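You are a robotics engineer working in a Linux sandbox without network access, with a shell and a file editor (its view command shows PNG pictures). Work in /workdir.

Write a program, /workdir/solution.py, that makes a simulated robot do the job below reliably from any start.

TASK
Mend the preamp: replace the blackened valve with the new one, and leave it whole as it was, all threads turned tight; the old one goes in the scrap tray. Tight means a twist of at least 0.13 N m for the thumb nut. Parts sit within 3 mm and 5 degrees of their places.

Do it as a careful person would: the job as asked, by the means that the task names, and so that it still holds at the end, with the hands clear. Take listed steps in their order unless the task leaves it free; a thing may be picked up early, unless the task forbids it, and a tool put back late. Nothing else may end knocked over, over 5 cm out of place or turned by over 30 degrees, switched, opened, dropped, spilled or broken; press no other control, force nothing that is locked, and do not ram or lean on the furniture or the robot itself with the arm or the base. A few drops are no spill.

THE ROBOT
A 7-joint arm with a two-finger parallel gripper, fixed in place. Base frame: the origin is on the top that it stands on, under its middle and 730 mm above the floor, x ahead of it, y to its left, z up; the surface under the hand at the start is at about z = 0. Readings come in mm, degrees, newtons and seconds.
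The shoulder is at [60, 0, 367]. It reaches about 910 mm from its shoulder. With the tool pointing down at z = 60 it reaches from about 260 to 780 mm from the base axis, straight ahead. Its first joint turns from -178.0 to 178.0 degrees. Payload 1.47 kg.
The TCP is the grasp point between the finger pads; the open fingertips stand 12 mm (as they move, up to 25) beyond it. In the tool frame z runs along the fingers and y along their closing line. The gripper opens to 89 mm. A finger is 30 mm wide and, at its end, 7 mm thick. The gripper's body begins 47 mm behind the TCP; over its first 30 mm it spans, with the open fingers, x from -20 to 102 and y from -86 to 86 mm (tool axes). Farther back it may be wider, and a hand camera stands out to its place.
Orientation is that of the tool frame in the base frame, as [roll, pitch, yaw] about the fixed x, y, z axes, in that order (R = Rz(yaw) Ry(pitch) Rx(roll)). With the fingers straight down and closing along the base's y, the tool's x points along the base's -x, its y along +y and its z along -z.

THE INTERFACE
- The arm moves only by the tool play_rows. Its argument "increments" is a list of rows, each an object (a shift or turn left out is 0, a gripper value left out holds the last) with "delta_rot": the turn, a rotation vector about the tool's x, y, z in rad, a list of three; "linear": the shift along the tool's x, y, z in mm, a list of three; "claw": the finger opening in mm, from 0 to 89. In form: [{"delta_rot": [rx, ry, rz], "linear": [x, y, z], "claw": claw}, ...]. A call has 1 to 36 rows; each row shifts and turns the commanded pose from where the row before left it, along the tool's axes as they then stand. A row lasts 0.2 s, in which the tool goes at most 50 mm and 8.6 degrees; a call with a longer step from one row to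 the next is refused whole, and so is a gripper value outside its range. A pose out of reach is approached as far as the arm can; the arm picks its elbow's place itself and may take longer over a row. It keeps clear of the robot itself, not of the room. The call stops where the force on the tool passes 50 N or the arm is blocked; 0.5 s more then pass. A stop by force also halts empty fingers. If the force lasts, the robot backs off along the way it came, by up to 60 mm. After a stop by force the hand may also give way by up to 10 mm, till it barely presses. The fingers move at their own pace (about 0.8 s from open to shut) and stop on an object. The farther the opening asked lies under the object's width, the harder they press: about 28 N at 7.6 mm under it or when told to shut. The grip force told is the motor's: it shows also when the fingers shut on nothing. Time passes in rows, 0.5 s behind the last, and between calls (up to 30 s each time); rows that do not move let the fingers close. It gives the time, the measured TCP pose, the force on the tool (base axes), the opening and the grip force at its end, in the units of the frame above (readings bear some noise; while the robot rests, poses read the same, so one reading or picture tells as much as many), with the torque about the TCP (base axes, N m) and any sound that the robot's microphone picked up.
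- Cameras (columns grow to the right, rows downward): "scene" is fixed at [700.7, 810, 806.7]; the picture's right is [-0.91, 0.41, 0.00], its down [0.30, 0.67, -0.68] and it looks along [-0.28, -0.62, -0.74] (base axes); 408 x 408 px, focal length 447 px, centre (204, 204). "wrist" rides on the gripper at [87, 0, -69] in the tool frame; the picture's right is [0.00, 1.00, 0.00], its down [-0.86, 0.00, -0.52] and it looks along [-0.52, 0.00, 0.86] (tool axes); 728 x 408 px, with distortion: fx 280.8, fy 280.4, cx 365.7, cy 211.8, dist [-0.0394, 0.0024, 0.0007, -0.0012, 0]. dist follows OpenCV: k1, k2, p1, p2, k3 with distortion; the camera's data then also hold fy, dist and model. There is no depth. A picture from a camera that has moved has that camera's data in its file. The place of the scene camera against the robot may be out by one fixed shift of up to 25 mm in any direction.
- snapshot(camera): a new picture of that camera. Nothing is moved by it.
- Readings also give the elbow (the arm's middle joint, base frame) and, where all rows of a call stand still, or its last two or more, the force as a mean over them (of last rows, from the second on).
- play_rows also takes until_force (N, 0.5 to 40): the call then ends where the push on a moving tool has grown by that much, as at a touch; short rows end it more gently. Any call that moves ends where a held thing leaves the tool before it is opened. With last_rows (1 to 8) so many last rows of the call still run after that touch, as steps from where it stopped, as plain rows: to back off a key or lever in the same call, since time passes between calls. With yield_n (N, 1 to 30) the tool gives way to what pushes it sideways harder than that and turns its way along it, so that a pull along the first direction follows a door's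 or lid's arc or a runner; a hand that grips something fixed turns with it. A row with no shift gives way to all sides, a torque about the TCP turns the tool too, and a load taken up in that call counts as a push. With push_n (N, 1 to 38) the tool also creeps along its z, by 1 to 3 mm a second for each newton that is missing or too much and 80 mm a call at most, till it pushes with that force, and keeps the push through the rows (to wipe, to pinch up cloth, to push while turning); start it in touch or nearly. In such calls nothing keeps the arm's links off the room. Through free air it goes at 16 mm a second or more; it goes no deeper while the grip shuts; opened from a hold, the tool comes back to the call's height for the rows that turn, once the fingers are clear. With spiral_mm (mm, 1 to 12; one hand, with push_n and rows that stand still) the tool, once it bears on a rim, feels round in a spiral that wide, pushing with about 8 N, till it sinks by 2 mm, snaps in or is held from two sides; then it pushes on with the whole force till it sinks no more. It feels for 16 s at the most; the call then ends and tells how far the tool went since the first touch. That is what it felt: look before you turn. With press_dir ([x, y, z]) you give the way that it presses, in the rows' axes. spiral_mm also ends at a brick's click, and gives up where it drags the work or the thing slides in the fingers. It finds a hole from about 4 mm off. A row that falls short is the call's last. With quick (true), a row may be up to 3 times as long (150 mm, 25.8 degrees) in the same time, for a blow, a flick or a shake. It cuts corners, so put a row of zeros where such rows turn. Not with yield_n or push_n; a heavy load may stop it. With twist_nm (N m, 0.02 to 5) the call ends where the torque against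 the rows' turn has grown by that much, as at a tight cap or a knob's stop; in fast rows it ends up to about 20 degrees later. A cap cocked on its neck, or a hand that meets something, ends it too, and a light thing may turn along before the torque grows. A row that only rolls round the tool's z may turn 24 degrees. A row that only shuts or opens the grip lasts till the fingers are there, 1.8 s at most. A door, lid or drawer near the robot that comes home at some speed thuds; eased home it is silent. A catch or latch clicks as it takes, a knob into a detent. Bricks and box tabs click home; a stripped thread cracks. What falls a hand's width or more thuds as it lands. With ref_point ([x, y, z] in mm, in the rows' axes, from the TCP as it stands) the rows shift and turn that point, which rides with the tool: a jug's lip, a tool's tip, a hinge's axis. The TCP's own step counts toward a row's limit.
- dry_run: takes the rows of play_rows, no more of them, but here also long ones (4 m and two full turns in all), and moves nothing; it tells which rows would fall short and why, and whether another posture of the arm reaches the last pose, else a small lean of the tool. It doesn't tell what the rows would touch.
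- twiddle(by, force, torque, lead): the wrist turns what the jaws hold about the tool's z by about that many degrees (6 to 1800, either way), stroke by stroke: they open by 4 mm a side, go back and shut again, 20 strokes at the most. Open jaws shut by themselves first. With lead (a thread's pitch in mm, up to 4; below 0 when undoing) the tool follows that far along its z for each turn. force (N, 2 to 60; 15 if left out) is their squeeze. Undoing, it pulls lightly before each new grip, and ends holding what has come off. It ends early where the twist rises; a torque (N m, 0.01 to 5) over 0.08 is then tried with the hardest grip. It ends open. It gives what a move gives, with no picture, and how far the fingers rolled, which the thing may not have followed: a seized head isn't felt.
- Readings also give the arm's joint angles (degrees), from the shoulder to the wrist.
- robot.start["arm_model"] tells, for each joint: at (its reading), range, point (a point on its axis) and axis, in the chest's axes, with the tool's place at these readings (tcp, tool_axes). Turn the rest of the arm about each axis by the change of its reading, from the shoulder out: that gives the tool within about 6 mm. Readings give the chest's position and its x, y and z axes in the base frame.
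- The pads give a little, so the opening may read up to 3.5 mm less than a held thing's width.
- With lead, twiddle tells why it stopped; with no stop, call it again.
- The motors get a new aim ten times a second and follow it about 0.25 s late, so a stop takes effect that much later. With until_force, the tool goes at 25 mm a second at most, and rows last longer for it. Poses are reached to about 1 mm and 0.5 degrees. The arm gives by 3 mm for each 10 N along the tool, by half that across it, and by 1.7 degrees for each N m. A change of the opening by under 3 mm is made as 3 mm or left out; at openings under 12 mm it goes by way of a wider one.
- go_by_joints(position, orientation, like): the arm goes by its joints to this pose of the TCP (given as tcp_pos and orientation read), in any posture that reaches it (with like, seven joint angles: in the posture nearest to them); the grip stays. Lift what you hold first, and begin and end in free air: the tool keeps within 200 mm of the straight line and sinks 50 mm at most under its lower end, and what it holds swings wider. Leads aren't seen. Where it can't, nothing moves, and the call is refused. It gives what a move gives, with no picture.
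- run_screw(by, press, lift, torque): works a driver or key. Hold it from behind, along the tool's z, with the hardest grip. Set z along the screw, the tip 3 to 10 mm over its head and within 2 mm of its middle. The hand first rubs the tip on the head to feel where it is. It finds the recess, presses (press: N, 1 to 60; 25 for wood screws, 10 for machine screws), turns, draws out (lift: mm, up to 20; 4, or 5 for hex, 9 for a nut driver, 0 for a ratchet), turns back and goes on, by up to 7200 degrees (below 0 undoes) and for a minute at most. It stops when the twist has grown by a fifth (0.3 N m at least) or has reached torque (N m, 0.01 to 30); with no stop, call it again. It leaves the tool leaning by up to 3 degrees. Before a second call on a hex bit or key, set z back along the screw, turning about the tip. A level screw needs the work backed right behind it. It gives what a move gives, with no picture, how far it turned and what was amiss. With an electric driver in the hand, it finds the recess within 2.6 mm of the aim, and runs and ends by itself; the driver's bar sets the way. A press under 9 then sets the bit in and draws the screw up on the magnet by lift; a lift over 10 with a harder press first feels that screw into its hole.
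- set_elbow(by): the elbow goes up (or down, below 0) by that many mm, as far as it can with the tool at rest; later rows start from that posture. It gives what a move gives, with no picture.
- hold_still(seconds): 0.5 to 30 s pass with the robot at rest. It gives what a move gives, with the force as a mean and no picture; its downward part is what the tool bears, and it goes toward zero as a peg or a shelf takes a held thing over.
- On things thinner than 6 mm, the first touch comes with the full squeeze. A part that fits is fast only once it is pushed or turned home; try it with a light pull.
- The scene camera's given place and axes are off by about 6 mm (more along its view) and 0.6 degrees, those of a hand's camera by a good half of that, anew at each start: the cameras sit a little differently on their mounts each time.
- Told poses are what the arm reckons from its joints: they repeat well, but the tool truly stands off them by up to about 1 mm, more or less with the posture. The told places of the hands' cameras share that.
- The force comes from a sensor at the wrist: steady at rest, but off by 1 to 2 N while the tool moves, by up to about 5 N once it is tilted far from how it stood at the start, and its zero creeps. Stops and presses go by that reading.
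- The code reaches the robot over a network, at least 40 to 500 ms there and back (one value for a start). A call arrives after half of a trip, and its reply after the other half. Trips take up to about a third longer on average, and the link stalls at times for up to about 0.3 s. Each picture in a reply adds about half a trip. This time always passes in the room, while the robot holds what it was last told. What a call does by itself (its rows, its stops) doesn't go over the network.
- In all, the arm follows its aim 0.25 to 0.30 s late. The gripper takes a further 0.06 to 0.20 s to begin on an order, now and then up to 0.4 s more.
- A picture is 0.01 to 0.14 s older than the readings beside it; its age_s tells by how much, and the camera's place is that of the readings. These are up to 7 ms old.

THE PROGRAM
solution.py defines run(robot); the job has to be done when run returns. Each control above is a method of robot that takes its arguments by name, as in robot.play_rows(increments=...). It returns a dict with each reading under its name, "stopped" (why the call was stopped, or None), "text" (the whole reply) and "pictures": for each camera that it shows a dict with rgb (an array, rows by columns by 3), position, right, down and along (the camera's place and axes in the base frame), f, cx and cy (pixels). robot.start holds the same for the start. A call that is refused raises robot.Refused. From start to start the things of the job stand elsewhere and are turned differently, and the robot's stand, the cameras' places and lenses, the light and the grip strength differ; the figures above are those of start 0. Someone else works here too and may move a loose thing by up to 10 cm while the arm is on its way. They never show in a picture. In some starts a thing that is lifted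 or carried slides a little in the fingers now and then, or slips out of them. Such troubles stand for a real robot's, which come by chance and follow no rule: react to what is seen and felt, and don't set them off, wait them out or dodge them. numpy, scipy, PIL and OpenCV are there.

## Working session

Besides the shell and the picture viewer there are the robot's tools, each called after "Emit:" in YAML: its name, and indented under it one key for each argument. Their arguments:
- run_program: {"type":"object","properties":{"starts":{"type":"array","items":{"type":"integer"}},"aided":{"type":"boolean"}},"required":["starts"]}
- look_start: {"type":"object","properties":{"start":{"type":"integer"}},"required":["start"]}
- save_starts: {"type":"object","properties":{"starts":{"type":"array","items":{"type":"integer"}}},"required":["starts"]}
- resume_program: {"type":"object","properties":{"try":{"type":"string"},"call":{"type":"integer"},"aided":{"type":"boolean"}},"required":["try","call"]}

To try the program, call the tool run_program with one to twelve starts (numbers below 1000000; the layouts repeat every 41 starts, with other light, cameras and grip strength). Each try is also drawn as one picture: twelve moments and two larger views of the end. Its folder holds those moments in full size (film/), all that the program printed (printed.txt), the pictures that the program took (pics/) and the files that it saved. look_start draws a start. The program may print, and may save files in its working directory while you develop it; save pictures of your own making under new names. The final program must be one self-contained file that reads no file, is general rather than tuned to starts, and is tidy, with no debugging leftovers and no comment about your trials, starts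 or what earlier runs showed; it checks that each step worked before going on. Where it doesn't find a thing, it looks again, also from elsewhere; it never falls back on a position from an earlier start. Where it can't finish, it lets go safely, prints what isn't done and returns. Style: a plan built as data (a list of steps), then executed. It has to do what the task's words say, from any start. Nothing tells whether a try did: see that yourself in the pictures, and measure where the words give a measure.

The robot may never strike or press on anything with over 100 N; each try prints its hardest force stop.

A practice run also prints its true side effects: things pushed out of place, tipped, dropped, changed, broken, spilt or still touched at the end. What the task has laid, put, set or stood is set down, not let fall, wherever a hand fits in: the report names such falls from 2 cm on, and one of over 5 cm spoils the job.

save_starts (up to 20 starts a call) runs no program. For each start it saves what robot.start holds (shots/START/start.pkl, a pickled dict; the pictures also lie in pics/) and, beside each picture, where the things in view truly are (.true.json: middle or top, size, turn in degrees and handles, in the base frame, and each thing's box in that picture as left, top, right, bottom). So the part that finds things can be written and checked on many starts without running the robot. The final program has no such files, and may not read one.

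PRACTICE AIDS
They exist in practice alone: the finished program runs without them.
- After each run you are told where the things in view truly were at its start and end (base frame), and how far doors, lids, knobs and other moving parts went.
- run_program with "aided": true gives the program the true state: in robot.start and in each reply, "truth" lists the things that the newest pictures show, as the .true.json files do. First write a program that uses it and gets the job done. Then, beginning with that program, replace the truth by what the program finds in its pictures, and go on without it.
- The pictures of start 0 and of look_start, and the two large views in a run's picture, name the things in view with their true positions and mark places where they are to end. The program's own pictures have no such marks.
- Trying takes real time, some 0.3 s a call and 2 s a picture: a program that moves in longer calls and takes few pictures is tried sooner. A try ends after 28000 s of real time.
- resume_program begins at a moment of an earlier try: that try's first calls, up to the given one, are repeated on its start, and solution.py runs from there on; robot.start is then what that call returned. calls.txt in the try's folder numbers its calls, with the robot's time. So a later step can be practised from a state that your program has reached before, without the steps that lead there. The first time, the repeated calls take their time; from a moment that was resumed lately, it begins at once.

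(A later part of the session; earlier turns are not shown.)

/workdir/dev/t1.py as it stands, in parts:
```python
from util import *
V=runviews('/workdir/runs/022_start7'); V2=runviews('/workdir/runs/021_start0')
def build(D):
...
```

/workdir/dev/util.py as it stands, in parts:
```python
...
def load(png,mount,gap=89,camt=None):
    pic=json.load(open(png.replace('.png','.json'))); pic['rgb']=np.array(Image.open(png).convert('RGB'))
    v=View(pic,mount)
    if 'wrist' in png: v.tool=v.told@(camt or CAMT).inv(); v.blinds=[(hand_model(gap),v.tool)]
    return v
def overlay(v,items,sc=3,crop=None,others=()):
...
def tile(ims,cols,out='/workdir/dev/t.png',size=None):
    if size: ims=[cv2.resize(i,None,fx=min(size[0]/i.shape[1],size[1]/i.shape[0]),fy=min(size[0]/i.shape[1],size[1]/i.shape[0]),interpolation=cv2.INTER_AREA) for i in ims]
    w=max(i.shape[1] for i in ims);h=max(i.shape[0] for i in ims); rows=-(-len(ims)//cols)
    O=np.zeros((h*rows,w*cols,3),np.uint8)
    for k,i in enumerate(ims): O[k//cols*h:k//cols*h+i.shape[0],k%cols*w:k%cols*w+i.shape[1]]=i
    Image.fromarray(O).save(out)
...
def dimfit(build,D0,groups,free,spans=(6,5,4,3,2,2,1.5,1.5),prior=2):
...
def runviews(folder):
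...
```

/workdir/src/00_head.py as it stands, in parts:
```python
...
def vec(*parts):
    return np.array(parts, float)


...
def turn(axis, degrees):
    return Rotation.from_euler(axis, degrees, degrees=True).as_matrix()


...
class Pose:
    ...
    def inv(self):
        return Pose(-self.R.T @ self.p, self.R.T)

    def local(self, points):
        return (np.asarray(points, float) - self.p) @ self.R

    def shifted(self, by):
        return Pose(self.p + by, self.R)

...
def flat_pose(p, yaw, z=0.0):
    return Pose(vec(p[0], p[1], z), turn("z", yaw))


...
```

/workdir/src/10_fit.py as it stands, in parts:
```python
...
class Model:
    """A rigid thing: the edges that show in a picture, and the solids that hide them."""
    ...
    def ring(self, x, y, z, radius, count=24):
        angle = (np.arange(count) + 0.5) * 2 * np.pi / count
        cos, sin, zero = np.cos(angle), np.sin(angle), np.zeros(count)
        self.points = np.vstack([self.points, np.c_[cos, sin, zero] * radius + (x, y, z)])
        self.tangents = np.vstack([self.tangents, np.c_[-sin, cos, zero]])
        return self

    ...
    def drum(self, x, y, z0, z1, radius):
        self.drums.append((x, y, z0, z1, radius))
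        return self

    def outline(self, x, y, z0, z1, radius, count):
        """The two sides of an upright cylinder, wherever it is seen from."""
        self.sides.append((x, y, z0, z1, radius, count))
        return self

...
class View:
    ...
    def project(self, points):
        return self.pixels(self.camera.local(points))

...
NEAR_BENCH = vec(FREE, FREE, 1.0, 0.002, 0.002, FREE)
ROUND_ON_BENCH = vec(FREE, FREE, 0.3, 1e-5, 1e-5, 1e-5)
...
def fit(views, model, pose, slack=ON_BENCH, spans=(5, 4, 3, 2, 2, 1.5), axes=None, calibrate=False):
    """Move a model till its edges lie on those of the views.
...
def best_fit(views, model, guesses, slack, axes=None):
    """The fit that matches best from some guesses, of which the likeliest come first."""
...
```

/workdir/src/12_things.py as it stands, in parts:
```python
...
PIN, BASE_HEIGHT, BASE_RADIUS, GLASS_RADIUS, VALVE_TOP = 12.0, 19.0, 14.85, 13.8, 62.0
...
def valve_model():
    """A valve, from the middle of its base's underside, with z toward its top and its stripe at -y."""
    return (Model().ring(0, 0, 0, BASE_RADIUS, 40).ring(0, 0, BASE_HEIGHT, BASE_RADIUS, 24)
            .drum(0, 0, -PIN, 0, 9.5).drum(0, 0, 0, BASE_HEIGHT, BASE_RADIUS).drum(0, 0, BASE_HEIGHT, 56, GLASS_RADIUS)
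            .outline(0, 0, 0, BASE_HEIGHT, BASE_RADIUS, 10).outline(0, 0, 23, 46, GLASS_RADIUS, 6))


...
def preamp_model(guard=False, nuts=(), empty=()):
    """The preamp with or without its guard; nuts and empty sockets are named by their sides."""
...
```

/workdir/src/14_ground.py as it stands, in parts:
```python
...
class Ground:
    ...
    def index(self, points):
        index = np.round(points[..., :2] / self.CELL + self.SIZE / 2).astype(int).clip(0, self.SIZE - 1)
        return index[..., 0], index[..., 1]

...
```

```bash
cd /workdir && for s in 0 7; do echo "-- $s"; grep -n "stripe" runs/026_start$s/trace.txt; grep -B12 -A22 -m1 'seat<fit_new' runs/026_start$s/trace.txt | grep -v 'search\|travel' | sed -e 's/stopped in row \([0-9]*\): the force on the tool changed.*/touch@\1/' -e 's/, /,/g' | cut -c1-150; done; echo -- 5; grep -B8 -A1 -m1 "FAILED" runs/026_start5/trace.txt | cut -c1-150
```

```text
-- 0
287:   stripe 73.24 127.24 [-114.0, 126.0]
306:   stripe 74.58 128.61 [-114.0, 126.0]
   best(2) 64 match 0.87 moved [3.18 1.51 0.  ] [-0.  0. -0.]
   seen new valve True [462.85 209.19  11.99] 54.00 err [-1.1 -0.8] true z 37.0 yaw 126.0 tilt 0
#217 447.60 come_down<close_on<pick_up  [463.6,209.5,99.7] az -2.80 q7 30 F [0.0,-0.6,-0.1] Mz 0.00 gap 46.50  
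#218 450.10 touch<touch<come_down {'until_force': 6} [462.8,208.9,66.1] az -2.80 q7 30 F [0.2,-0.3,-0.1] Mz -0.01 gap 46.50  
#219 451.50 grip<shut_on<close_on  [462.8,208.9,66.2] az -2.80 q7 30 F [0.1,-0.5,0.2] Mz -0.01 gap 27.60  
   hold [ 0.04  0.   54.21] [-180.    -0.   -56.8]
#220 452.80 pick_up<fit_new_valve  [462.3,209.0,76.3] az -2.80 q7 30 F [0.1,-0.5,-0.9] Mz -0.01 gap 27.60  
#221 453.80 pick_up<fit_new_valve  [462.0,208.5,109.7] az -2.80 q7 30 F [-0.3,-1.0,-1.1] Mz -0.01 gap 27.60  
#222 look
   best(1) 64 match 0.88 moved [ 3.35 -0.73  0.75] [-1.53 -0.98  0.  ]
   grasp [ 3.42  0.58 53.46] [178.47   0.98 -56.81]
   stripe 74.58 128.61 [-114.0,126.0]
#226 look
   best(1) 64 match 0.95 moved [ 0.15 -0.14 -0.76] [-0.72  0.61  0.  ]
   grasp [ 3.25  0.65 54.23] [ 177.92   -1.83 -131.34]
   fit 236 match 0.92 moved [ 0.24 -0.06 -0.22] [ 0.04 -0.13  0.09]
   seen preamp True [536.18 378.22  -0.22] -113.51 err [-0.3 -1. ] true z 58.0 yaw -114.0 tilt 0
#227 465.50 seat<fit_new_valve  [523.8,350.7,107.0] az 115.30 q7 -74 F [-0.1,-0.6,-0.2] Mz 0.01 gap 27.60  
#228 467.70 touch<touch<seat {'until_force': 7.0} [524.6,351.0,101.2] az 115.30 q7 -74 F [0.8,0.3,0.4] Mz 0.00 gap 27.60 STOP touch@7
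#229 468.90 seat<fit_new_valve  [523.9,350.4,127.0] az 115.30 q7 -74 F [0.0,-0.6,-0.3] Mz 0.00 gap 27.60  
#230 look
   best(1) 64 match 0.91 moved [-0.04  0.06 -0.05] [-0.39  0.32  0.  ]
   grasp [ 3.33  0.64 54.29] [ 177.54   -2.15 -131.33]
   fit 236 match 0.90 moved [ 0.17  0.09 -0.12] [ 0.02 -0.15 -0.05]
   seen preamp True [536.35 378.3   -0.12] -113.55 err [-0.1 -0.9] true z 58.0 yaw -114.0 tilt 0
#231 470.80 seat<fit_new_valve  [523.7,351.5,105.7] az 114.80 q7 -72 F [-0.1,-0.5,-0.6] Mz 0.00 gap 27.60  
#232 472.70 touch<touch<seat {'until_force': 7.0} [524.6,351.1,101.1] az 114.80 q7 -72 F [1.8,-1.3,0.1] Mz 0.00 gap 27.60 STOP touch@6
#233 473.80 seat<fit_new_valve  [522.9,351.5,126.7] az 114.90 q7 -72 F [0.1,-0.5,-0.3] Mz 0.00 gap 27.60  
#234 look
   best(1) 64 match 0.91 moved [-0.16  0.36  0.15] [-0.09  0.09 -0.  ]
   grasp [ 3.72  0.65 54.12] [ 177.44   -2.24 -131.33]
   fit 236 match 0.91 moved [-0.03 -0.34 -0.01] [ 0.02 -0.16  0.02]
-- 7
369:   stripe None None [-115.0, 37.0]
380:   stripe None None [-115.0, 37.0]
389:   stripe -78.36 39.64 [-115.0, 37.0]
407:   stripe -75.51 42.48 [-115.0, 41.0]
   seen new valve True [511.31 183.24  11.92] 118.00 err [0.3 1.2] true z 37.0 yaw 37.0 tilt 0
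#305 565.90 come_down<close_on<pick_up  [511.0,183.2,99.6] az -90.40 q7 113 F [-0.1,0.5,-0.5] Mz 0.00 gap 45.90  
#306 568.30 touch<touch<come_down {'until_force': 6} [511.6,183.2,66.0] az -90.40 q7 113 F [0.1,0.8,-0.1] Mz 0.00 gap 45.90  
#307 570.00 grip<shut_on<close_on  [511.6,183.2,66.1] az -90.40 q7 113 F [0.1,1.0,0.2] Mz 0.00 gap 27.50  
   hold [-0.13 -0.   54.18] [179.95   0.09 151.6 ]
#308 571.20 pick_up<fit_new_valve  [511.3,183.2,75.7] az -90.40 q7 113 F [0.2,0.8,-1.3] Mz -0.01 gap 27.50  
#309 572.10 pick_up<fit_new_valve  [511.3,183.3,111.2] az -90.40 q7 113 F [0.2,0.7,-0.9] Mz 0.00 gap 27.50  
#310 look
   best(1) 64 match 0.86 moved [-1.19  0.51 -0.69] [-0.16 -0.31  0.  ]
   grasp [-0.63  1.2  54.87] [179.8   0.4 151.6]
   stripe -75.51 42.48 [-115.0,41.0]
#314 look
   best(1) 64 match 0.89 moved [-0.6   0.88 -1.12] [-1.84  1.72 -0.  ]
   grasp [ 0.39  0.98 56.  ] [ 178.49   -1.42 -132.87]
   fit 236 match 0.91 moved [ 0.15 -0.06  0.45] [ 0.   -0.06 -0.07]
   seen preamp True [348.05 101.08   0.45] -115.12 err [0.4 0.4] true z 58.0 yaw -115.0 tilt 0
#315 584.80 seat<fit_new_valve  [332.9,76.1,107.4] az 112.10 q7 -90 F [-0.1,0.9,-0.4] Mz 0.00 gap 27.30  
#316 586.20 touch<touch<seat {'until_force': 7.0} [333.8,76.1,104.7] az 112.10 q7 -90 F [-0.5,1.2,0.3] Mz 0.00 gap 27.30 STOP touch@4
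#317 587.00 seat<fit_new_valve  [333.3,75.6,129.4] az 112.10 q7 -92 F [-0.2,0.9,-1.0] Mz 0.01 gap 27.30  
#318 look
   best(1) 64 match 0.93 moved [-0.09  0.07 -0.11] [-0.46  0.43 -0.  ]
   grasp [ 0.49  0.93 56.12] [ 178.04   -1.85 -132.85]
   fit 236 match 0.92 moved [-0.1  -0.09  0.5 ] [-0.01 -0.06  0.01]
   seen preamp True [347.95 100.99   0.5 ] -115.11 err [0.3 0.4] true z 58.0 yaw -115.0 tilt 0
#319 588.50 seat<fit_new_valve  [333.0,76.8,108.4] az 112.10 q7 -88 F [0.1,0.7,-0.7] Mz 0.00 gap 27.30  
#320 590.10 touch<touch<seat {'until_force': 7.0} [333.9,76.7,105.0] az 112.10 q7 -88 F [0.0,1.0,0.5] Mz 0.00 gap 27.30 STOP touch@5
#321 590.90 seat<fit_new_valve  [332.8,76.1,129.6] az 112.10 q7 -90 F [-0.2,0.8,-0.4] Mz 0.00 gap 27.30  
#322 look
   best(1) 64 match 0.93 moved [-0.   -0.01 -0.11] [-0.14  0.14 -0.  ]
   grasp [ 0.48  0.93 56.23] [ 177.89   -1.99 -132.85]
   fit 236 match 0.89 moved [0.23 0.15 0.57] [ 0.01 -0.07  0.04]
-- 5
#214 402.90 grip<shut_on<close_on  [479.8, 347.7, 66.3] az -159.70 q7 -158 F [0.3, -0.2, 0.5] Mz -0.01 gap 27.60  
   hold [ 0.02  0.   54.28] [ 180.    -0.  -160.2]
#215 404.10 pick_up<fit_new_valve  [479.6, 347.6, 76.1] az -159.70 q7 -158 F [0.3, -0.2, -0.3] Mz -0.01 gap 27.60  
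#216 405.10 pick_up<fit_new_valve  [480.0, 346.6, 111.1] az -159.70 q7 -159 F [0.2, -0.1, -0.3] Mz -0.01 gap 27.60  
#217 look
   best(1) 64 match 0.95 moved [ 0.14 -0.11  0.42] [ 0.19 -0.49  0.  ]
   grasp [-0.07 -0.15 53.86] [-179.81    0.49 -160.2 ]
   stripe None None [-110.0, 140.0]
   FAILED the stripe on the new valve is not to be seen
#218 407.90 touch<touch<recover {'until_force': 15} [480.0, 347.9, 156.6] az -159.70 q7 -159 F [0.4, -0.2, -0.1] Mz -0.01 gap 27.60  
```

```bash
cd /workdir && cat > /tmp/v.py <<'EOF'
exec(open('/workdir/dev/util.py').read())
ims=[]
for run,ns in (('026_start0',(222,230)),('026_start7',(310,318)),('026_start5',(217,))):
    V=runviews('/workdir/runs/'+run); ks=sorted(V)
    for n in ns:
        v=V[n]; nx=V[ks[ks.index(n)+1]]; g=nx.grasp if nx.held else v.grasp
        uv=v.project((v.tool@g)((0,0,10))[None])[0]; x,y=int(uv[0]),int(uv[1])
        ims.append(overlay(v,[(v.held,v.tool@g),(preamp_model(False,(),(1,)),v.parts['preamp'])],3,(x-75,y-100,x+75,y+100),[(v.held,v.tool@g)][:0]))
tile(ims,3)
EOF
python /tmp/v.py; for s in 0 7; do grep 'touch<touch<seat' runs/026_start$s/trace.txt | sed -e 's/.*} //' -e 's/az.*//' | tr -d '\n'; echo; done
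```

```text
[524.6, 351.0, 101.2] [524.6, 351.1, 101.1] [524.4, 351.0, 101.1] [525.0, 350.5, 101.0] [524.8, 351.2, 101.1] [524.4, 351.4, 101.2] [524.2, 350.8, 101.0] [524.6, 350.4, 101.2] [524.8, 348.7, 102.7] [526.8, 348.5, 101.2] [526.3, 350.9, 102.8] [524.7, 350.3, 102.6] [523.8, 350.0, 102.6] [523.1, 349.3, 102.6] [523.8, 347.7, 102.7] [525.7, 347.9, 101.1] [526.1, 348.0, 100.2] 
[333.8, 76.1, 104.7] [333.9, 76.7, 105.0] [333.7, 77.2, 105.0] [334.3, 76.7, 104.8] [334.2, 77.2, 106.8] [333.8, 75.3, 106.6] [334.2, 74.4, 106.7] [334.7, 73.2, 106.5] [335.3, 73.3, 106.6] [335.7, 74.0, 106.5] [335.7, 75.1, 106.6] [334.8, 75.5, 106.6] [333.5, 74.5, 106.7] [333.2, 74.0, 106.4] [334.2, 72.6, 106.6] [334.9, 71.0, 105.2] [336.1, 71.9, 106.4] 
```

View /workdir/dev/t.png

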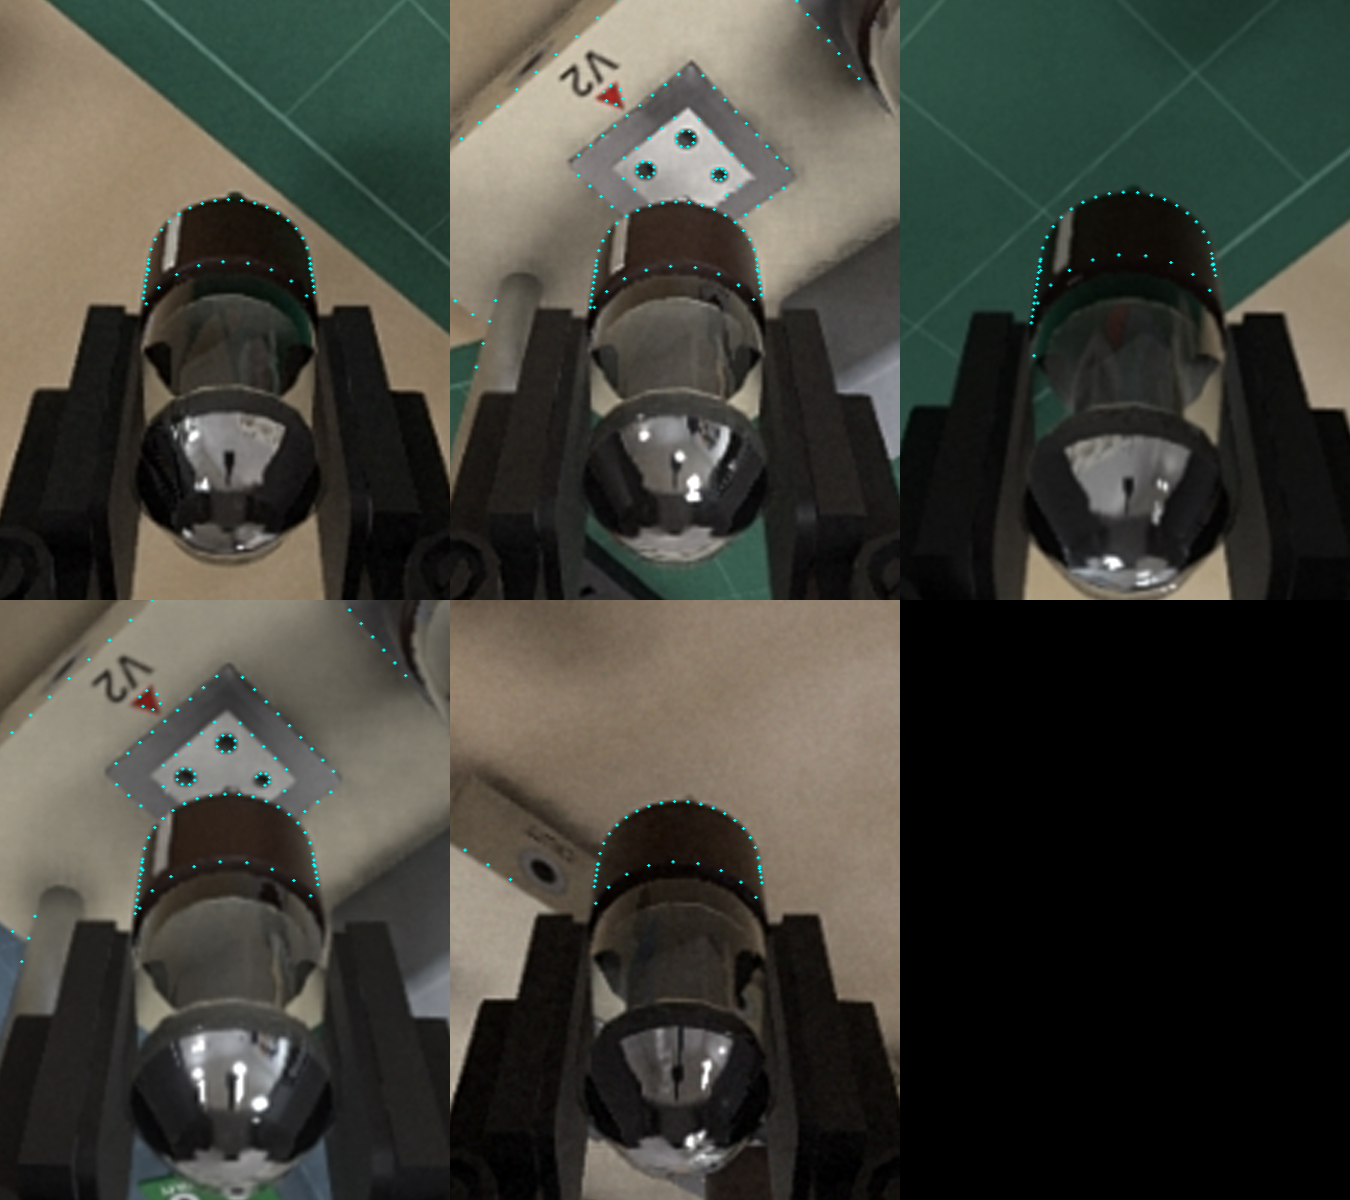

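```bash
cd /workdir && cat > /tmp/v.py <<'EOF'
exec(open('/workdir/dev/util.py').read())
G=[];H=[]
for run in ('024_start0','024_start5','024_start7','025_start5','025_start7','026_start0','026_start5','026_start7'):
    V=runviews('/workdir/runs/'+run); c=0; ks=sorted(V)
    for n,v in V.items():
        P=v.parts['new valve']
        if P and P.tilt<10 and v.r['held'] is None and np.linalg.norm(v.tool.p-P.p)<130 and c<2:
            c+=1
            Q,m=fit([v],valve_model(),flat_pose(P.p,0,PIN),ROUND_ON_BENCH,(6,4,3,2,2,1.5)); G.append([[v],Q,vec(2,2,.2,1e-5,1e-5,1e-5)])
        elif P and P.tilt>80 and v.r['held'] is None and np.linalg.norm(v.tool.p-P.p)<110 and n!=ks[-1] and V[ks[ks.index(n)+1]].r['held']=='new valve':
            H.append([[v],V[ks[ks.index(n)+1]].parts['new valve'],vec(.3,2,2,.05,.01,1e-5)])
print(len(G),len(H))
def build(D):
    return (Model().ring(0,0,0,D.r0,40).ring(0,0,D.z1,D.r1,24).ring(0,0,D.z2,D.r2,36).drum(0,0,0,18,14.6).drum(0,0,18,56,11.3).outline(0,0,0,19,14.85,10))
for z2 in (44,46,48,50):
    m,ps=dimfit(build,dict(r0=14.85,z1=19,r1=14.4,z2=z2,r2=12.3),G+H,['z1','r1','z2','r2'],spans=(3,3,2,2,1.5,1.5))
    if z2==46: keep=m,ps
m,ps=keep; ims=[]
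for g,p in list(zip(G+H,ps))[1::3]:
    v=g[0][0]; uv=v.project(p((0,0,30))[None])[0]; x,y=int(uv[0]),int(uv[1]); ims.append(overlay(v,[(m,p)],4,(x-42,y-62,x+42,y+62)))
tile(ims,4)
EOF
python /tmp/v.py; cat > solution.py <<'EOF'
import numpy as np
def run(robot):
    def go(rows,**k):
        o=robot.play_rows(increments=rows,**k); print(o['t'],o['tcp_pos'],o['orientation'],o['wrist_force'],o['moment'],o['finger_gap'],o['stopped'],o['text'].split('chest axes')[-1].split('\n')[1:])
    go([{},{}])
    for i in range(8): go([{'linear':[0,0,1.5]},{},{}])
EOF
```

```text
13 14
res 0.23855470018734348 {'z1': 19.17, 'r1': 15.0, 'z2': 45.77, 'r2': 12.05}
res 0.2511758610004359 {'z1': 19.2, 'r1': 15.0, 'z2': 45.89, 'r2': 12.06}
res 0.21994211094820038 {'z1': 19.16, 'r1': 15.03, 'z2': 46.93, 'r2': 11.79}
res 0.25276019917100545 {'z1': 19.13, 'r1': 15.01, 'z2': 51.33, 'r2': 11.85}
```

View /workdir/dev/t.png

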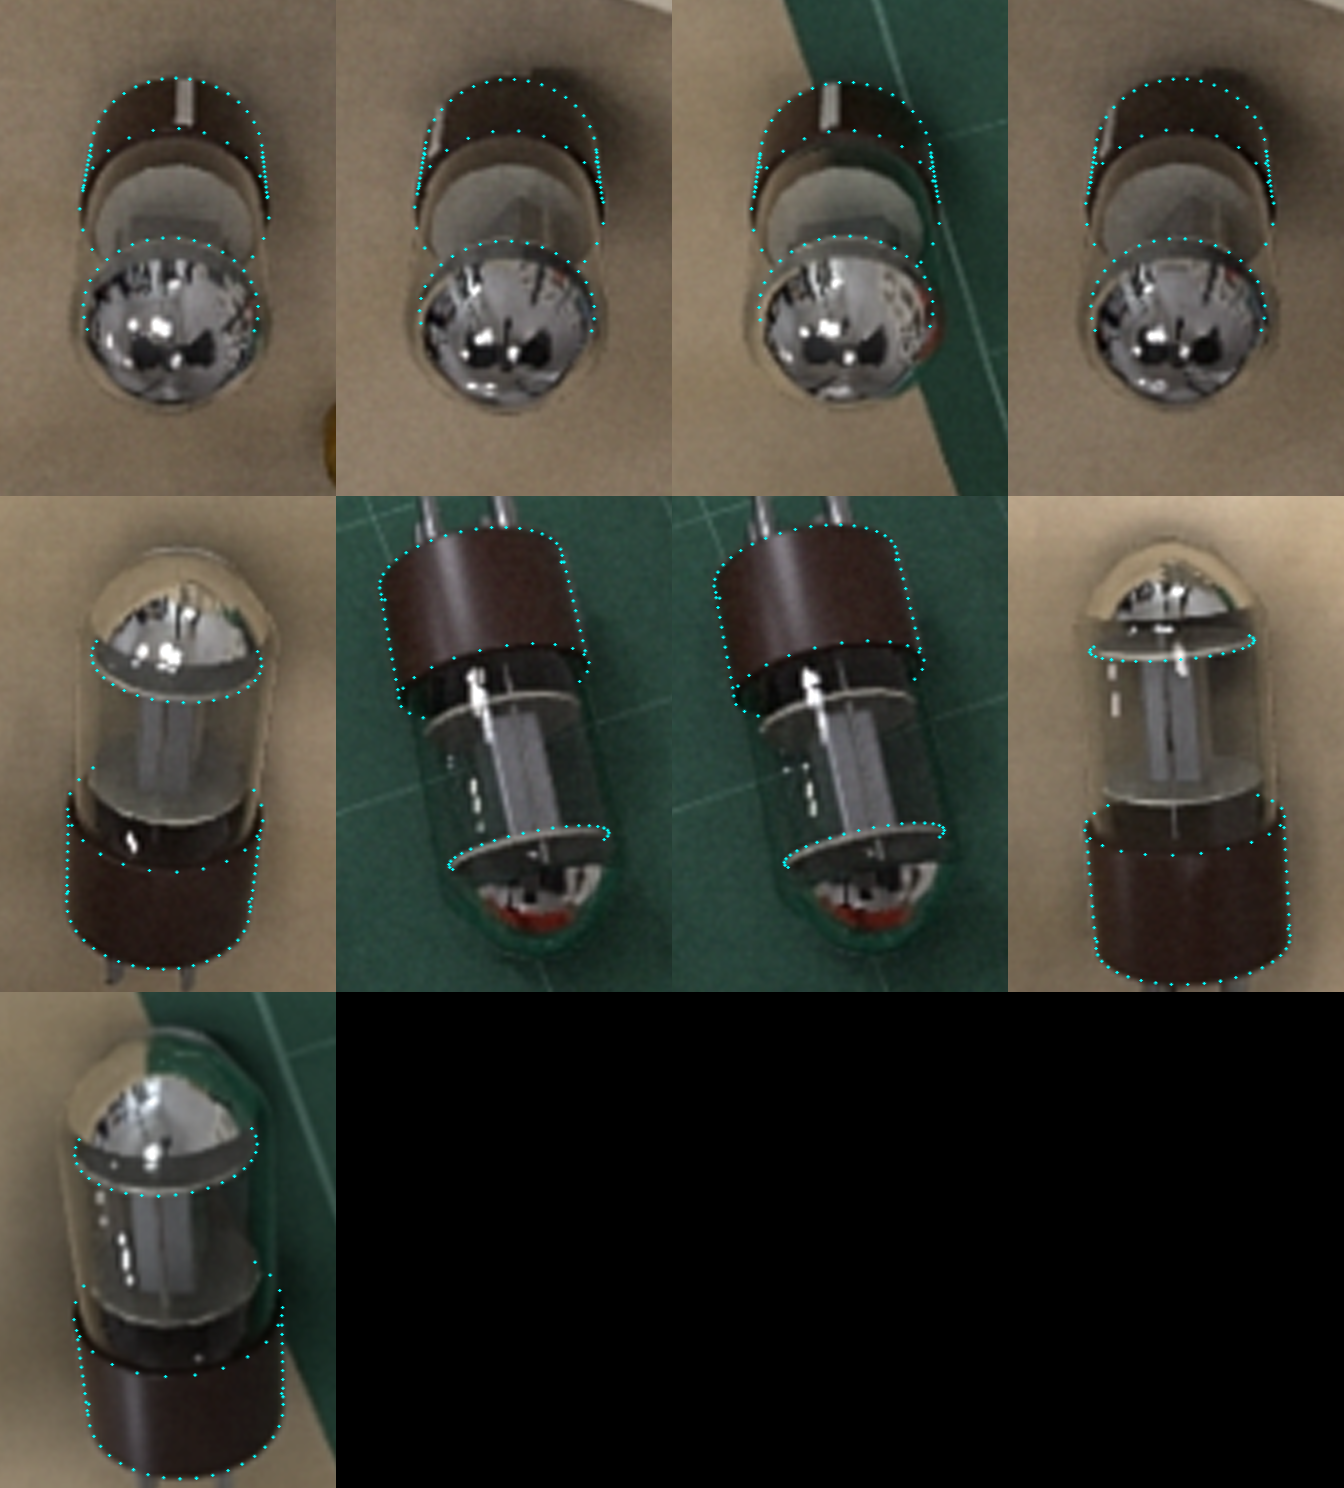

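Emit:
resume_program:
  try: "026_start7"
  call: 316

```text
start 7: the program ran to its end; ended at 597 s after 9 calls; force stops 0; side effects: preamp valve2 is still touched; picture: runs/027_start7/film.png
truly, at the start (base frame, mm): valve preamp middle [364.0, 92.0, 58.0], turned -115.0 degrees; valve guard middle [348.0, 99.0, 100.0], turned -115.0 degrees; valve middle [361.0, 127.0, 61.0], turned -115.0 degrees; valve middle [508.0, 270.0, 15.0], turned 103.0 degrees; thumb nut middle [383.0, 174.0, 112.0], turned -115.0 degrees; thumb nut middle [314.0, 25.0, 112.0], turned -115.0 degrees; blackened valve middle [335.0, 72.0, 61.0], turned -115.0 degrees; scrap tray top [495.0, -35.0, 4.0], turned -135.0 degrees; noise module middle [424.0, -109.0, 26.0], turned -138.0 degrees; scrap tray middle [495.0, -35.0, 13.0], turned -135.0 degrees; preamp leaflet middle [720.0, -82.0, 133.0], turned -135.0 degrees; modular synth case middle [245.0, -175.0, 22.0], turned -135.0 degrees; modular synth leaflet middle [406.0, -420.0, 133.0], turned -135.0 degrees
truly, at the end (base frame, mm): valve preamp middle [364.0, 93.0, 58.0], turned -115.0 degrees; valve guard middle [631.0, 149.0, 5.0], turned -75.0 degrees; valve middle [360.0, 127.0, 61.0], turned -115.0 degrees; valve middle [338.0, 78.0, 73.0], turned -114.0 degrees; thumb nut middle [513.0, 105.0, 7.0], turned -72.0 degrees; thumb nut middle [555.0, 61.0, 7.0], turned 99.0 degrees; blackened valve middle [480.0, -58.0, 18.0], turned -132.0 degrees; scrap tray top [495.0, -35.0, 4.0], turned -135.0 degrees; scrap tray middle [495.0, -35.0, 13.0], turned -135.0 degrees; noise module middle [424.0, -109.0, 26.0], turned -138.0 degrees; modular synth case middle [245.0, -175.0, 22.0],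 turned -135.0 degrees; preamp leaflet middle [720.0, -82.0, 133.0], turned -135.0 degrees; valve block middle [716.0, 225.0, 10.0], turned -135.0 degrees
587.2 [334.0, 76.2, 104.8] [179.9, 1.9, 112.1] [-0.4, 1.2, 0.0] [-0.2, -0.02, 0.0] 27.3 None []
588.4 [333.9, 76.0, 104.8] [179.8, 1.8, 112.2] [0.0, 1.9, 2.6] [-0.09, 0.04, 0.0] 27.3 None []
589.6 [334.4, 76.3, 104.7] [179.9, 1.8, 112.1] [-1.5, 0.3, 8.7] [-0.14, 0.15, 0.01] 27.3 None []
590.8 [334.5, 76.2, 104.7] [179.8, 1.7, 112.2] [-1.4, 0.7, 11.0] [-0.1, 0.13, 0.03] 27.3 None []
591.9 [334.8, 75.9, 104.8] [179.9, 1.7, 112.1] [-2.6, -1.0, 16.8] [-0.13, 0.25, 0.03] 27.3 None []
593.1 [335.2, 75.9, 104.7] [179.8, 1.8, 112.1] [-2.7, -1.7, 19.3] [-0.14, 0.24, 0.03] 27.3 None []
594.3 [335.6, 75.8, 104.6] [179.9, 1.9, 112.1] [-3.5, -2.2, 22.3] [-0.18, 0.27, 0.03] 27.3 None []
595.5 [337.3, 76.6, 104.5] [179.6, 1.9, 112.1] [-3.5, -0.7, 26.5] [-0.25, 0.27, 0.02] 27.3 None []
596.7 [337.3, 76.6, 104.5] [179.6, 1.9, 112.1] [-3.6, -1.9, 29.2] [-0.26, 0.3, 0.03] 27.3 None []
```

```bash
cd /workdir && cat > solution.py <<'EOF'
import numpy as np
def run(robot):
    def go(rows,**k):
        o=robot.play_rows(increments=rows,**k); print(o['t'],o['tcp_pos'],o['orientation'],o['wrist_force'],o['moment'],o['finger_gap'],o['stopped'],o['text'].split('chest axes')[-1].split('\n')[1:])
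    robot.snapshot(camera='wrist')
    go([{}]*4,push_n=24,spiral_mm=5)
    robot.snapshot(camera='wrist')
    go([{},{}])
EOF
```

```text
(no output)
```

Emit:
resume_program:
  try: "026_start7"
  call: 316

```text
start 7: the program ran to its end; ended at 594 s after 4 calls; force stops 0; side effects: preamp valve2 is still touched; picture: runs/028_start7/film.png
truly, at the start (base frame, mm): valve preamp middle [364.0, 92.0, 58.0], turned -115.0 degrees; valve guard middle [348.0, 99.0, 100.0], turned -115.0 degrees; valve middle [361.0, 127.0, 61.0], turned -115.0 degrees; valve middle [508.0, 270.0, 15.0], turned 103.0 degrees; thumb nut middle [383.0, 174.0, 112.0], turned -115.0 degrees; thumb nut middle [314.0, 25.0, 112.0], turned -115.0 degrees; blackened valve middle [335.0, 72.0, 61.0], turned -115.0 degrees; scrap tray top [495.0, -35.0, 4.0], turned -135.0 degrees; noise module middle [424.0, -109.0, 26.0], turned -138.0 degrees; scrap tray middle [495.0, -35.0, 13.0], turned -135.0 degrees; preamp leaflet middle [720.0, -82.0, 133.0], turned -135.0 degrees; modular synth case middle [245.0, -175.0, 22.0], turned -135.0 degrees; modular synth leaflet middle [406.0, -420.0, 133.0], turned -135.0 degrees
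truly, at the end (base frame, mm): valve preamp middle [364.0, 93.0, 58.0], turned -115.0 degrees; valve guard middle [631.0, 149.0, 5.0], turned -75.0 degrees; valve middle [360.0, 127.0, 61.0], turned -115.0 degrees; valve middle [335.0, 73.0, 61.0], turned -115.0 degrees; thumb nut middle [513.0, 105.0, 7.0], turned -72.0 degrees; thumb nut middle [555.0, 61.0, 7.0], turned 99.0 degrees; blackened valve middle [480.0, -58.0, 18.0], turned -132.0 degrees; scrap tray top [495.0, -35.0, 4.0], turned -135.0 degrees; scrap tray middle [495.0, -35.0, 13.0], turned -135.0 degrees; noise module middle [424.0, -109.0, 26.0], turned -138.0 degrees; modular synth case middle [245.0, -175.0, 22.0], turned -135.0 degrees; preamp leaflet middle [720.0, -82.0, 133.0], turned -135.0 degrees; valve block middle [716.0, 225.0, 10.0], turned -135.0 degrees
593.1 [334.9, 72.0, 92.5] [-179.6, 1.6, 111.6] [0.0, 0.3, 0.8] [-0.11, -0.03, 0.01] 27.3 stopped in row 4: it sank and bears again, or is held from two sides; the commanded pose is now the measured one ['heard: snap', 'stopped in row 4: it sank and bears again, or is held from two sides; the commanded pose is now the measured one']
594.2 [334.9, 72.0, 92.5] [-179.6, 1.6, 111.6] [-0.4, 0.7, 0.3] [-0.13, -0.04, 0.0] 27.3 None []
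```

```bash
cd /workdir && ls runs/028_start7/pics | tail -4; cat > /tmp/v.py <<'EOF'
exec(open('/workdir/dev/util.py').read())
def new_model():
    return (Model().ring(0,0,0,BASE_RADIUS,40).ring(0,0,19.1,15,24).ring(0,0,46,12,36).drum(0,0,-PIN,0,9.5).drum(0,0,0,19,14.85).drum(0,0,19,56,12)
            .outline(0,0,0,19,14.85,10))
def show(g): return np.r_[g.p,np.degrees(np.arctan2(-g.R[0,2],-g.R[2,2]))]
ims=[]
for run in ('026_start7','026_start0'):
  V=runviews('/workdir/runs/'+run)
  for n,v in V.items():
    if v.r['held']=='new valve' and abs(v.grasp.R[2,2])>.98:
        M=new_model(); v.blinds=v.blinds[:1]
        g0=Pose(vec(v.grasp.p[0],0,v.grasp.p[2]),turn('x',180))
        p,m=best_fit([v],M,[v.tool@g0.shifted(vec(x,0,z)) for x in (0,2,-2) for z in (0,2,-2)],vec(3,1,3,.003,.05,.004),v.tool.R)
        p,m=fit([v],M,p,vec(3,1,3,.003,.05,.004),axes=v.tool.R)
        print(run,n,'was',show(v.grasp),'now',show(v.tool.inv()@p),round(m,2))
        if n==318: last=v,p
v0,p0=last
for f in sorted(glob.glob('/workdir/runs/028_start7/pics/*wrist.png'))[-2:]:
    v=load(f,v0.mount,27.3,v0.tool.inv()@v0.told); M=new_model()
    p,m=fit([v],M,v.tool@v0.tool.inv()@p0,vec(3,1,3,.003,.05,.004),axes=v.tool.R)
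    v.blinds.append((M,p)); PM=preamp_model(False,(),(1,)); P,m2=fit([v],PM,v0.parts['preamp'],NEAR_BENCH)
    print(show(v.tool.inv()@p),m,'in preamp',P.local(p.p),(P.inv()@p).R[:,2],m2,P.p,P.yaw)
    uv=v.project(p((0,0,10))[None])[0]; x,y=int(uv[0]),int(uv[1])
    ims.append(overlay(v,[(M,p),(PM,P)],4,(x-75,y-70,x+75,y+110)))
tile(ims,2)
EOF
python /tmp/v.py
```

```text
365_wrist.json
365_wrist.png
367_wrist.json
367_wrist.png
026_start7 310 was [-0.13 -0.   54.18 -0.1 ] now [-0.44  1.21 54.96  1.38] 0.9
026_start7 314 was [-0.63  1.2  54.87 -0.44] now [ 0.2   0.98 56.37  1.24] 0.87
026_start7 318 was [ 0.39  0.98 56.    2.07] now [ 0.17  0.95 56.33  0.38] 0.92
026_start7 322 was [ 0.49  0.93 56.12  2.69] now [ 0.22  0.94 56.2   0.36] 0.89
026_start7 326 was [ 0.48  0.93 56.23  2.89] now [ 0.32  0.91 56.12  0.45] 0.89
026_start7 330 was [ 0.53  0.89 56.15  2.73] now [ 0.25  0.9  56.34  0.65] 0.9
026_start7 334 was [ 0.56  0.89 56.06  2.44] now [ 0.64  0.93 58.01  1.66] 0.89
026_start7 338 was [ 0.22  0.94 58.46  0.05] now [ 0.25  0.94 58.63  1.19] 0.89
026_start7 342 was [ 0.29  0.95 58.11 -0.43] now [ 0.22  0.91 58.62  1.24] 0.89
026_start7 346 was [ 0.26  0.92 58.06 -0.41] now [ 0.21  0.88 58.45  1.06] 0.91
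026_start7 350 was [ 0.26  0.89 57.97 -0.41] now [ 0.38  0.84 58.27  1.59] 0.88
026_start7 354 was [ 0.19  0.88 58.1  -0.45] now [ 0.11  0.84 58.5   0.93] 0.88
026_start7 358 was [ 0.1   0.86 58.09 -0.59] now [-0.02  0.85 58.66  0.7 ] 0.89
026_start7 362 was [ 0.04  0.88 58.15 -0.66] now [-0.08  0.82 58.64  0.58] 0.91
026_start7 366 was [-0.06  0.85 58.12 -0.95] now [-0.15  0.81 58.74  0.54] 0.84
026_start7 370 was [-0.06  0.83 58.22 -0.75] now [-0.16  0.81 58.6   0.37] 0.88
026_start7 374 was [-0.13  0.82 58.08 -1.16] now [-0.13  0.8  58.58  0.38] 0.92
026_start7 378 was [-0.07  0.81 57.98 -1.09] now [-0.7   0.81 58.26 -0.78] 0.9
026_start7 386 was [-0.69  0.81 57.95 -1.87] now [-1.3   0.97 62.24 -0.77] 0.91
026_start0 222 was [ 0.04  0.   54.21 -0.  ] now [ 3.28  0.58 53.78  0.56] 0.92
026_start0 226 was [ 3.42  0.58 53.46  1.82] now [ 3.12  0.63 54.08  0.58] 0.9
026_start0 230 was [ 3.25  0.65 54.23  2.77] now [ 3.25  0.64 53.85  0.58] 0.92
026_start0 234 was [ 3.33  0.64 54.29  3.27] now [ 3.62  0.65 53.97  1.23] 0.9
026_start0 238 was [ 3.72  0.65 54.12  3.4 ] now [ 3.67  0.65 54.03  1.55] 0.92
026_start0 242 was [ 3.72  0.65 54.08  3.04] now [ 3.98  0.63 53.96  1.98] 0.92
026_start0 246 was [ 3.94  0.63 54.26  3.49] now [ 4.07  0.61 53.8   1.97] 0.92
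026_start0 250 was [ 3.98  0.6  54.25  3.59] now [ 3.79  0.57 54.06  1.92] 0.94
026_start0 254 was [ 3.83  0.57 54.16  3.26] now [ 4.01  0.6  53.98  1.89] 0.95
026_start0 258 was [ 4.02  0.58 54.24  3.29] now [ 4.22  0.57 53.9   2.55] 0.92
026_start0 262 was [ 3.85  0.58 54.29  1.16] now [ 4.15  0.52 54.4   2.61] 0.98
026_start0 266 was [ 3.87  0.52 54.36  0.5 ] now [ 3.54  0.55 55.03  2.28] 0.92
026_start0 270 was [ 3.42  0.54 54.85  0.55] now [ 3.38  0.54 55.13  2.18] 0.89
026_start0 274 was [ 3.22  0.52 55.08  0.49] now [ 3.33  0.55 55.17  2.13] 0.92
026_start0 278 was [ 3.12  0.55 55.07  0.24] now [ 2.94  0.55 55.66  1.55] 0.92
026_start0 282 was [ 2.87  0.55 55.4  -0.09] now [ 2.93  0.55 55.7   1.63] 0.92
026_start0 286 was [ 2.81  0.56 55.52  0.07] now [ 3.19  0.55 55.25  1.95] 0.95
026_start0 290 was [ 2.88  0.56 55.41  0.13] now [ 3.09  0.57 55.4   1.46] 0.94
026_start0 298 was [ 3.06  0.58 55.06  0.08] now [ 3.52  0.48 54.53  1.79] 0.95
[-0.73  0.9  58.43  1.3 ] 0.8888888888888888 in preamp [28.21 -0.54 45.76] [-0.   -0.01  1.  ] 0.8870967741935484 [348.13 101.2    0.46] -115.0648688435101
[-0.81  0.92 59.57  2.75] 0.873015873015873 in preamp [31.65  1.58 32.35] [0.01 0.02 1.  ] 0.8947368421052632 [348.01 101.11   0.52] -115.05159905360797
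```

View /workdir/dev/t.png

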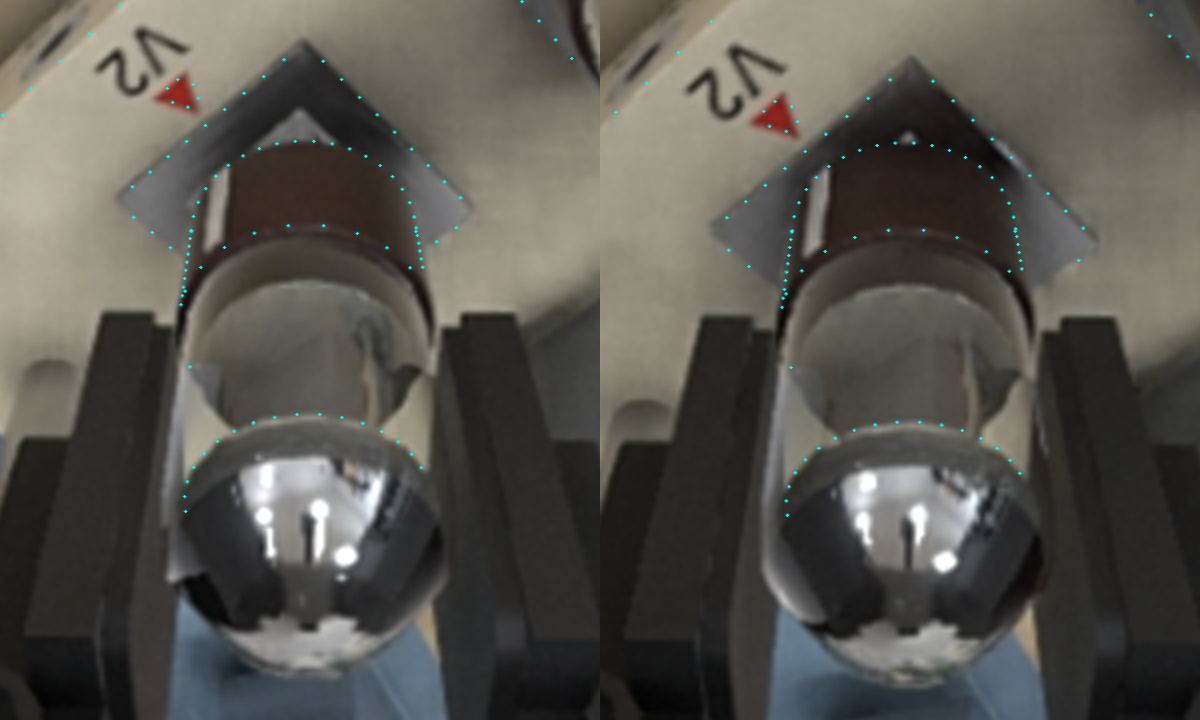

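```bash
cd /workdir && cat > solution.py <<'EOF'
import numpy as np
from scipy.spatial.transform import Rotation
def run(robot):
    o=robot.start; R=Rotation.from_euler('xyz',o['orientation'],degrees=True).as_matrix(); aim=np.array(o['tcp_pos'],float)
    def go(d,n=1,rest=0,**k):
        d=np.array(d,float); aim[:]+=d
        o=robot.play_rows(increments=[{'linear':(d@R/n).tolist()}]*n+[{}]*rest,**k); print(d,n,rest,k or '','err',np.round(o['tcp_pos']-aim,1),o['orientation'],o['stopped'] or '')
        return o['tcp_pos']-aim
    go((0,0,45),5); go((0,0,0)); 
    e=go((0,0,-20),2); go((0,0,0),1,2)
    for i in range(3): go((0,0,-2),1,0)
    for i in range(2): go((0,0,-4),2,0,until_force=3)
    for d in ((.5,0,0),(.5,0,0),(.5,0,0),(-.5,0,0),(-.5,0,0),(-.5,0,0),(0,.5,0),(0,.5,0),(0,-.5,0),(0,-.5,0)): go(d)
    for i in range(3): go((0,0,4),2); go((0,0,-4),2)
EOF
```

```text
(no output)
```

Emit:
resume_program:
  try: "026_start7"
  call: 316

```text
start 7: the program ran to its end; ended at 609 s after 25 calls; force stops 0; side effects: preamp valve2 is still touched; picture: runs/029_start7/film.png
truly, at the start (base frame, mm): valve preamp middle [364.0, 92.0, 58.0], turned -115.0 degrees; valve guard middle [348.0, 99.0, 100.0], turned -115.0 degrees; valve middle [361.0, 127.0, 61.0], turned -115.0 degrees; valve middle [508.0, 270.0, 15.0], turned 103.0 degrees; thumb nut middle [383.0, 174.0, 112.0], turned -115.0 degrees; thumb nut middle [314.0, 25.0, 112.0], turned -115.0 degrees; blackened valve middle [335.0, 72.0, 61.0], turned -115.0 degrees; scrap tray top [495.0, -35.0, 4.0], turned -135.0 degrees; noise module middle [424.0, -109.0, 26.0], turned -138.0 degrees; scrap tray middle [495.0, -35.0, 13.0], turned -135.0 degrees; preamp leaflet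 middle [720.0, -82.0, 133.0], turned -135.0 degrees; modular synth case middle [245.0, -175.0, 22.0], turned -135.0 degrees; modular synth leaflet middle [406.0, -420.0, 133.0], turned -135.0 degrees
truly, at the end (base frame, mm): valve preamp middle [364.0, 93.0, 58.0], turned -115.0 degrees; valve guard middle [631.0, 149.0, 5.0], turned -75.0 degrees; valve middle [360.0, 127.0, 61.0], turned -115.0 degrees; valve middle [334.0, 77.0, 84.0], turned -114.0 degrees; thumb nut middle [513.0, 105.0, 7.0], turned -72.0 degrees; thumb nut middle [555.0, 61.0, 7.0], turned 99.0 degrees; blackened valve middle [480.0, -58.0, 18.0], turned -132.0 degrees; scrap tray top [495.0, -35.0, 4.0], turned -135.0 degrees; scrap tray middle [495.0, -35.0, 13.0], turned -135.0 degrees; noise module middle [424.0, -109.0, 26.0], turned -138.0 degrees; modular synth case middle [245.0, -175.0, 22.0], turned -135.0 degrees; preamp leaflet middle [720.0, -82.0, 133.0], turned -135.0 degrees; valve block middle [716.0, 225.0, 10.0], turned -135.0 degrees
[ 0.  0. 45.] 5 0  err [-1.1  0.1 -0.3] [179.9, 1.9, 112.1] 
[0. 0. 0.] 1 0  err [-1.1  0.1 -0.5] [179.9, 1.9, 112.1] 
[  0.   0. -20.] 2 0  err [-1.   0.1  0.1] [179.9, 1.9, 112.1] 
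[0. 0. 0.] 1 2  err [-0.9  0.   0.3] [179.9, 1.9, 112.1] 
[ 0.  0. -2.] 1 0  err [-0.6  0.2 -0.2] [179.9, 1.9, 112.1] 
[ 0.  0. -2.] 1 0  err [-0.9  0.2 -0.2] [179.9, 1.9, 112.1] 
[ 0.  0. -2.] 1 0  err [-1.2  0.1  0.5] [179.9, 1.9, 112.1] 
[ 0.  0. -4.] 2 0 {'until_force': 3} err [-0.8  0.2 -0.4] [179.9, 1.9, 112.1] 
[ 0.  0. -4.] 2 0 {'until_force': 3} err [-1.   0.4 -0. ] [179.9, 1.9, 112.1] 
[0.5 0.  0. ] 1 0  err [-0.6 -0.1  0.1] [179.9, 1.9, 112.1] 
[0.5 0.  0. ] 1 0  err [-1.2  0.  -0. ] [179.9, 1.9, 112.1] 
[0.5 0.  0. ] 1 0  err [-0.6 -0.2 -0.2] [179.9, 1.9, 112.1] 
[-0.5  0.   0. ] 1 0  err [-0.2 -0.1 -0.3] [179.9, 1.9, 112.1] 
[-0.5  0.   0. ] 1 0  err [-1.1  0.   0.5] [179.9, 1.9, 112.1] 
[-0.5  0.   0. ] 1 0  err [-0.5  0.   0.4] [179.9, 1.9, 112.1] 
[0.  0.5 0. ] 1 0  err [-0.6 -0.5  0.4] [179.9, 1.9, 112.1] 
[0.  0.5 0. ] 1 0  err [-0.1  0.1 -0.1] [179.9, 1.9, 112.1] 
[ 0.  -0.5  0. ] 1 0  err [-0.1  0.5 -0.1] [179.9, 1.9, 112.1] 
[ 0.  -0.5  0. ] 1 0  err [-0.5  0.  -0.1] [179.9, 1.9, 112.1] 
[0. 0. 4.] 2 0  err [-0.6  0.   0.2] [179.8, 1.9, 112.1] 
[ 0.  0. -4.] 2 0  err [-0.7 -0.1 -0.4] [179.9, 1.9, 112.1] 
[0. 0. 4.] 2 0  err [-0.7 -0.1 -0. ] [179.9, 1.9, 112.1] 
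[ 0.  0. -4.] 2 0  err [-0.3  0.   0.5] [179.8, 1.9, 112.1] 
[0. 0. 4.] 2 0  err [-0.6  0.1 -0. ] [179.9, 1.9, 112.1] 
[ 0.  0. -4.] 2 0  err [-0.5 -0.1  0.1] [179.9, 1.9, 112.1]
```

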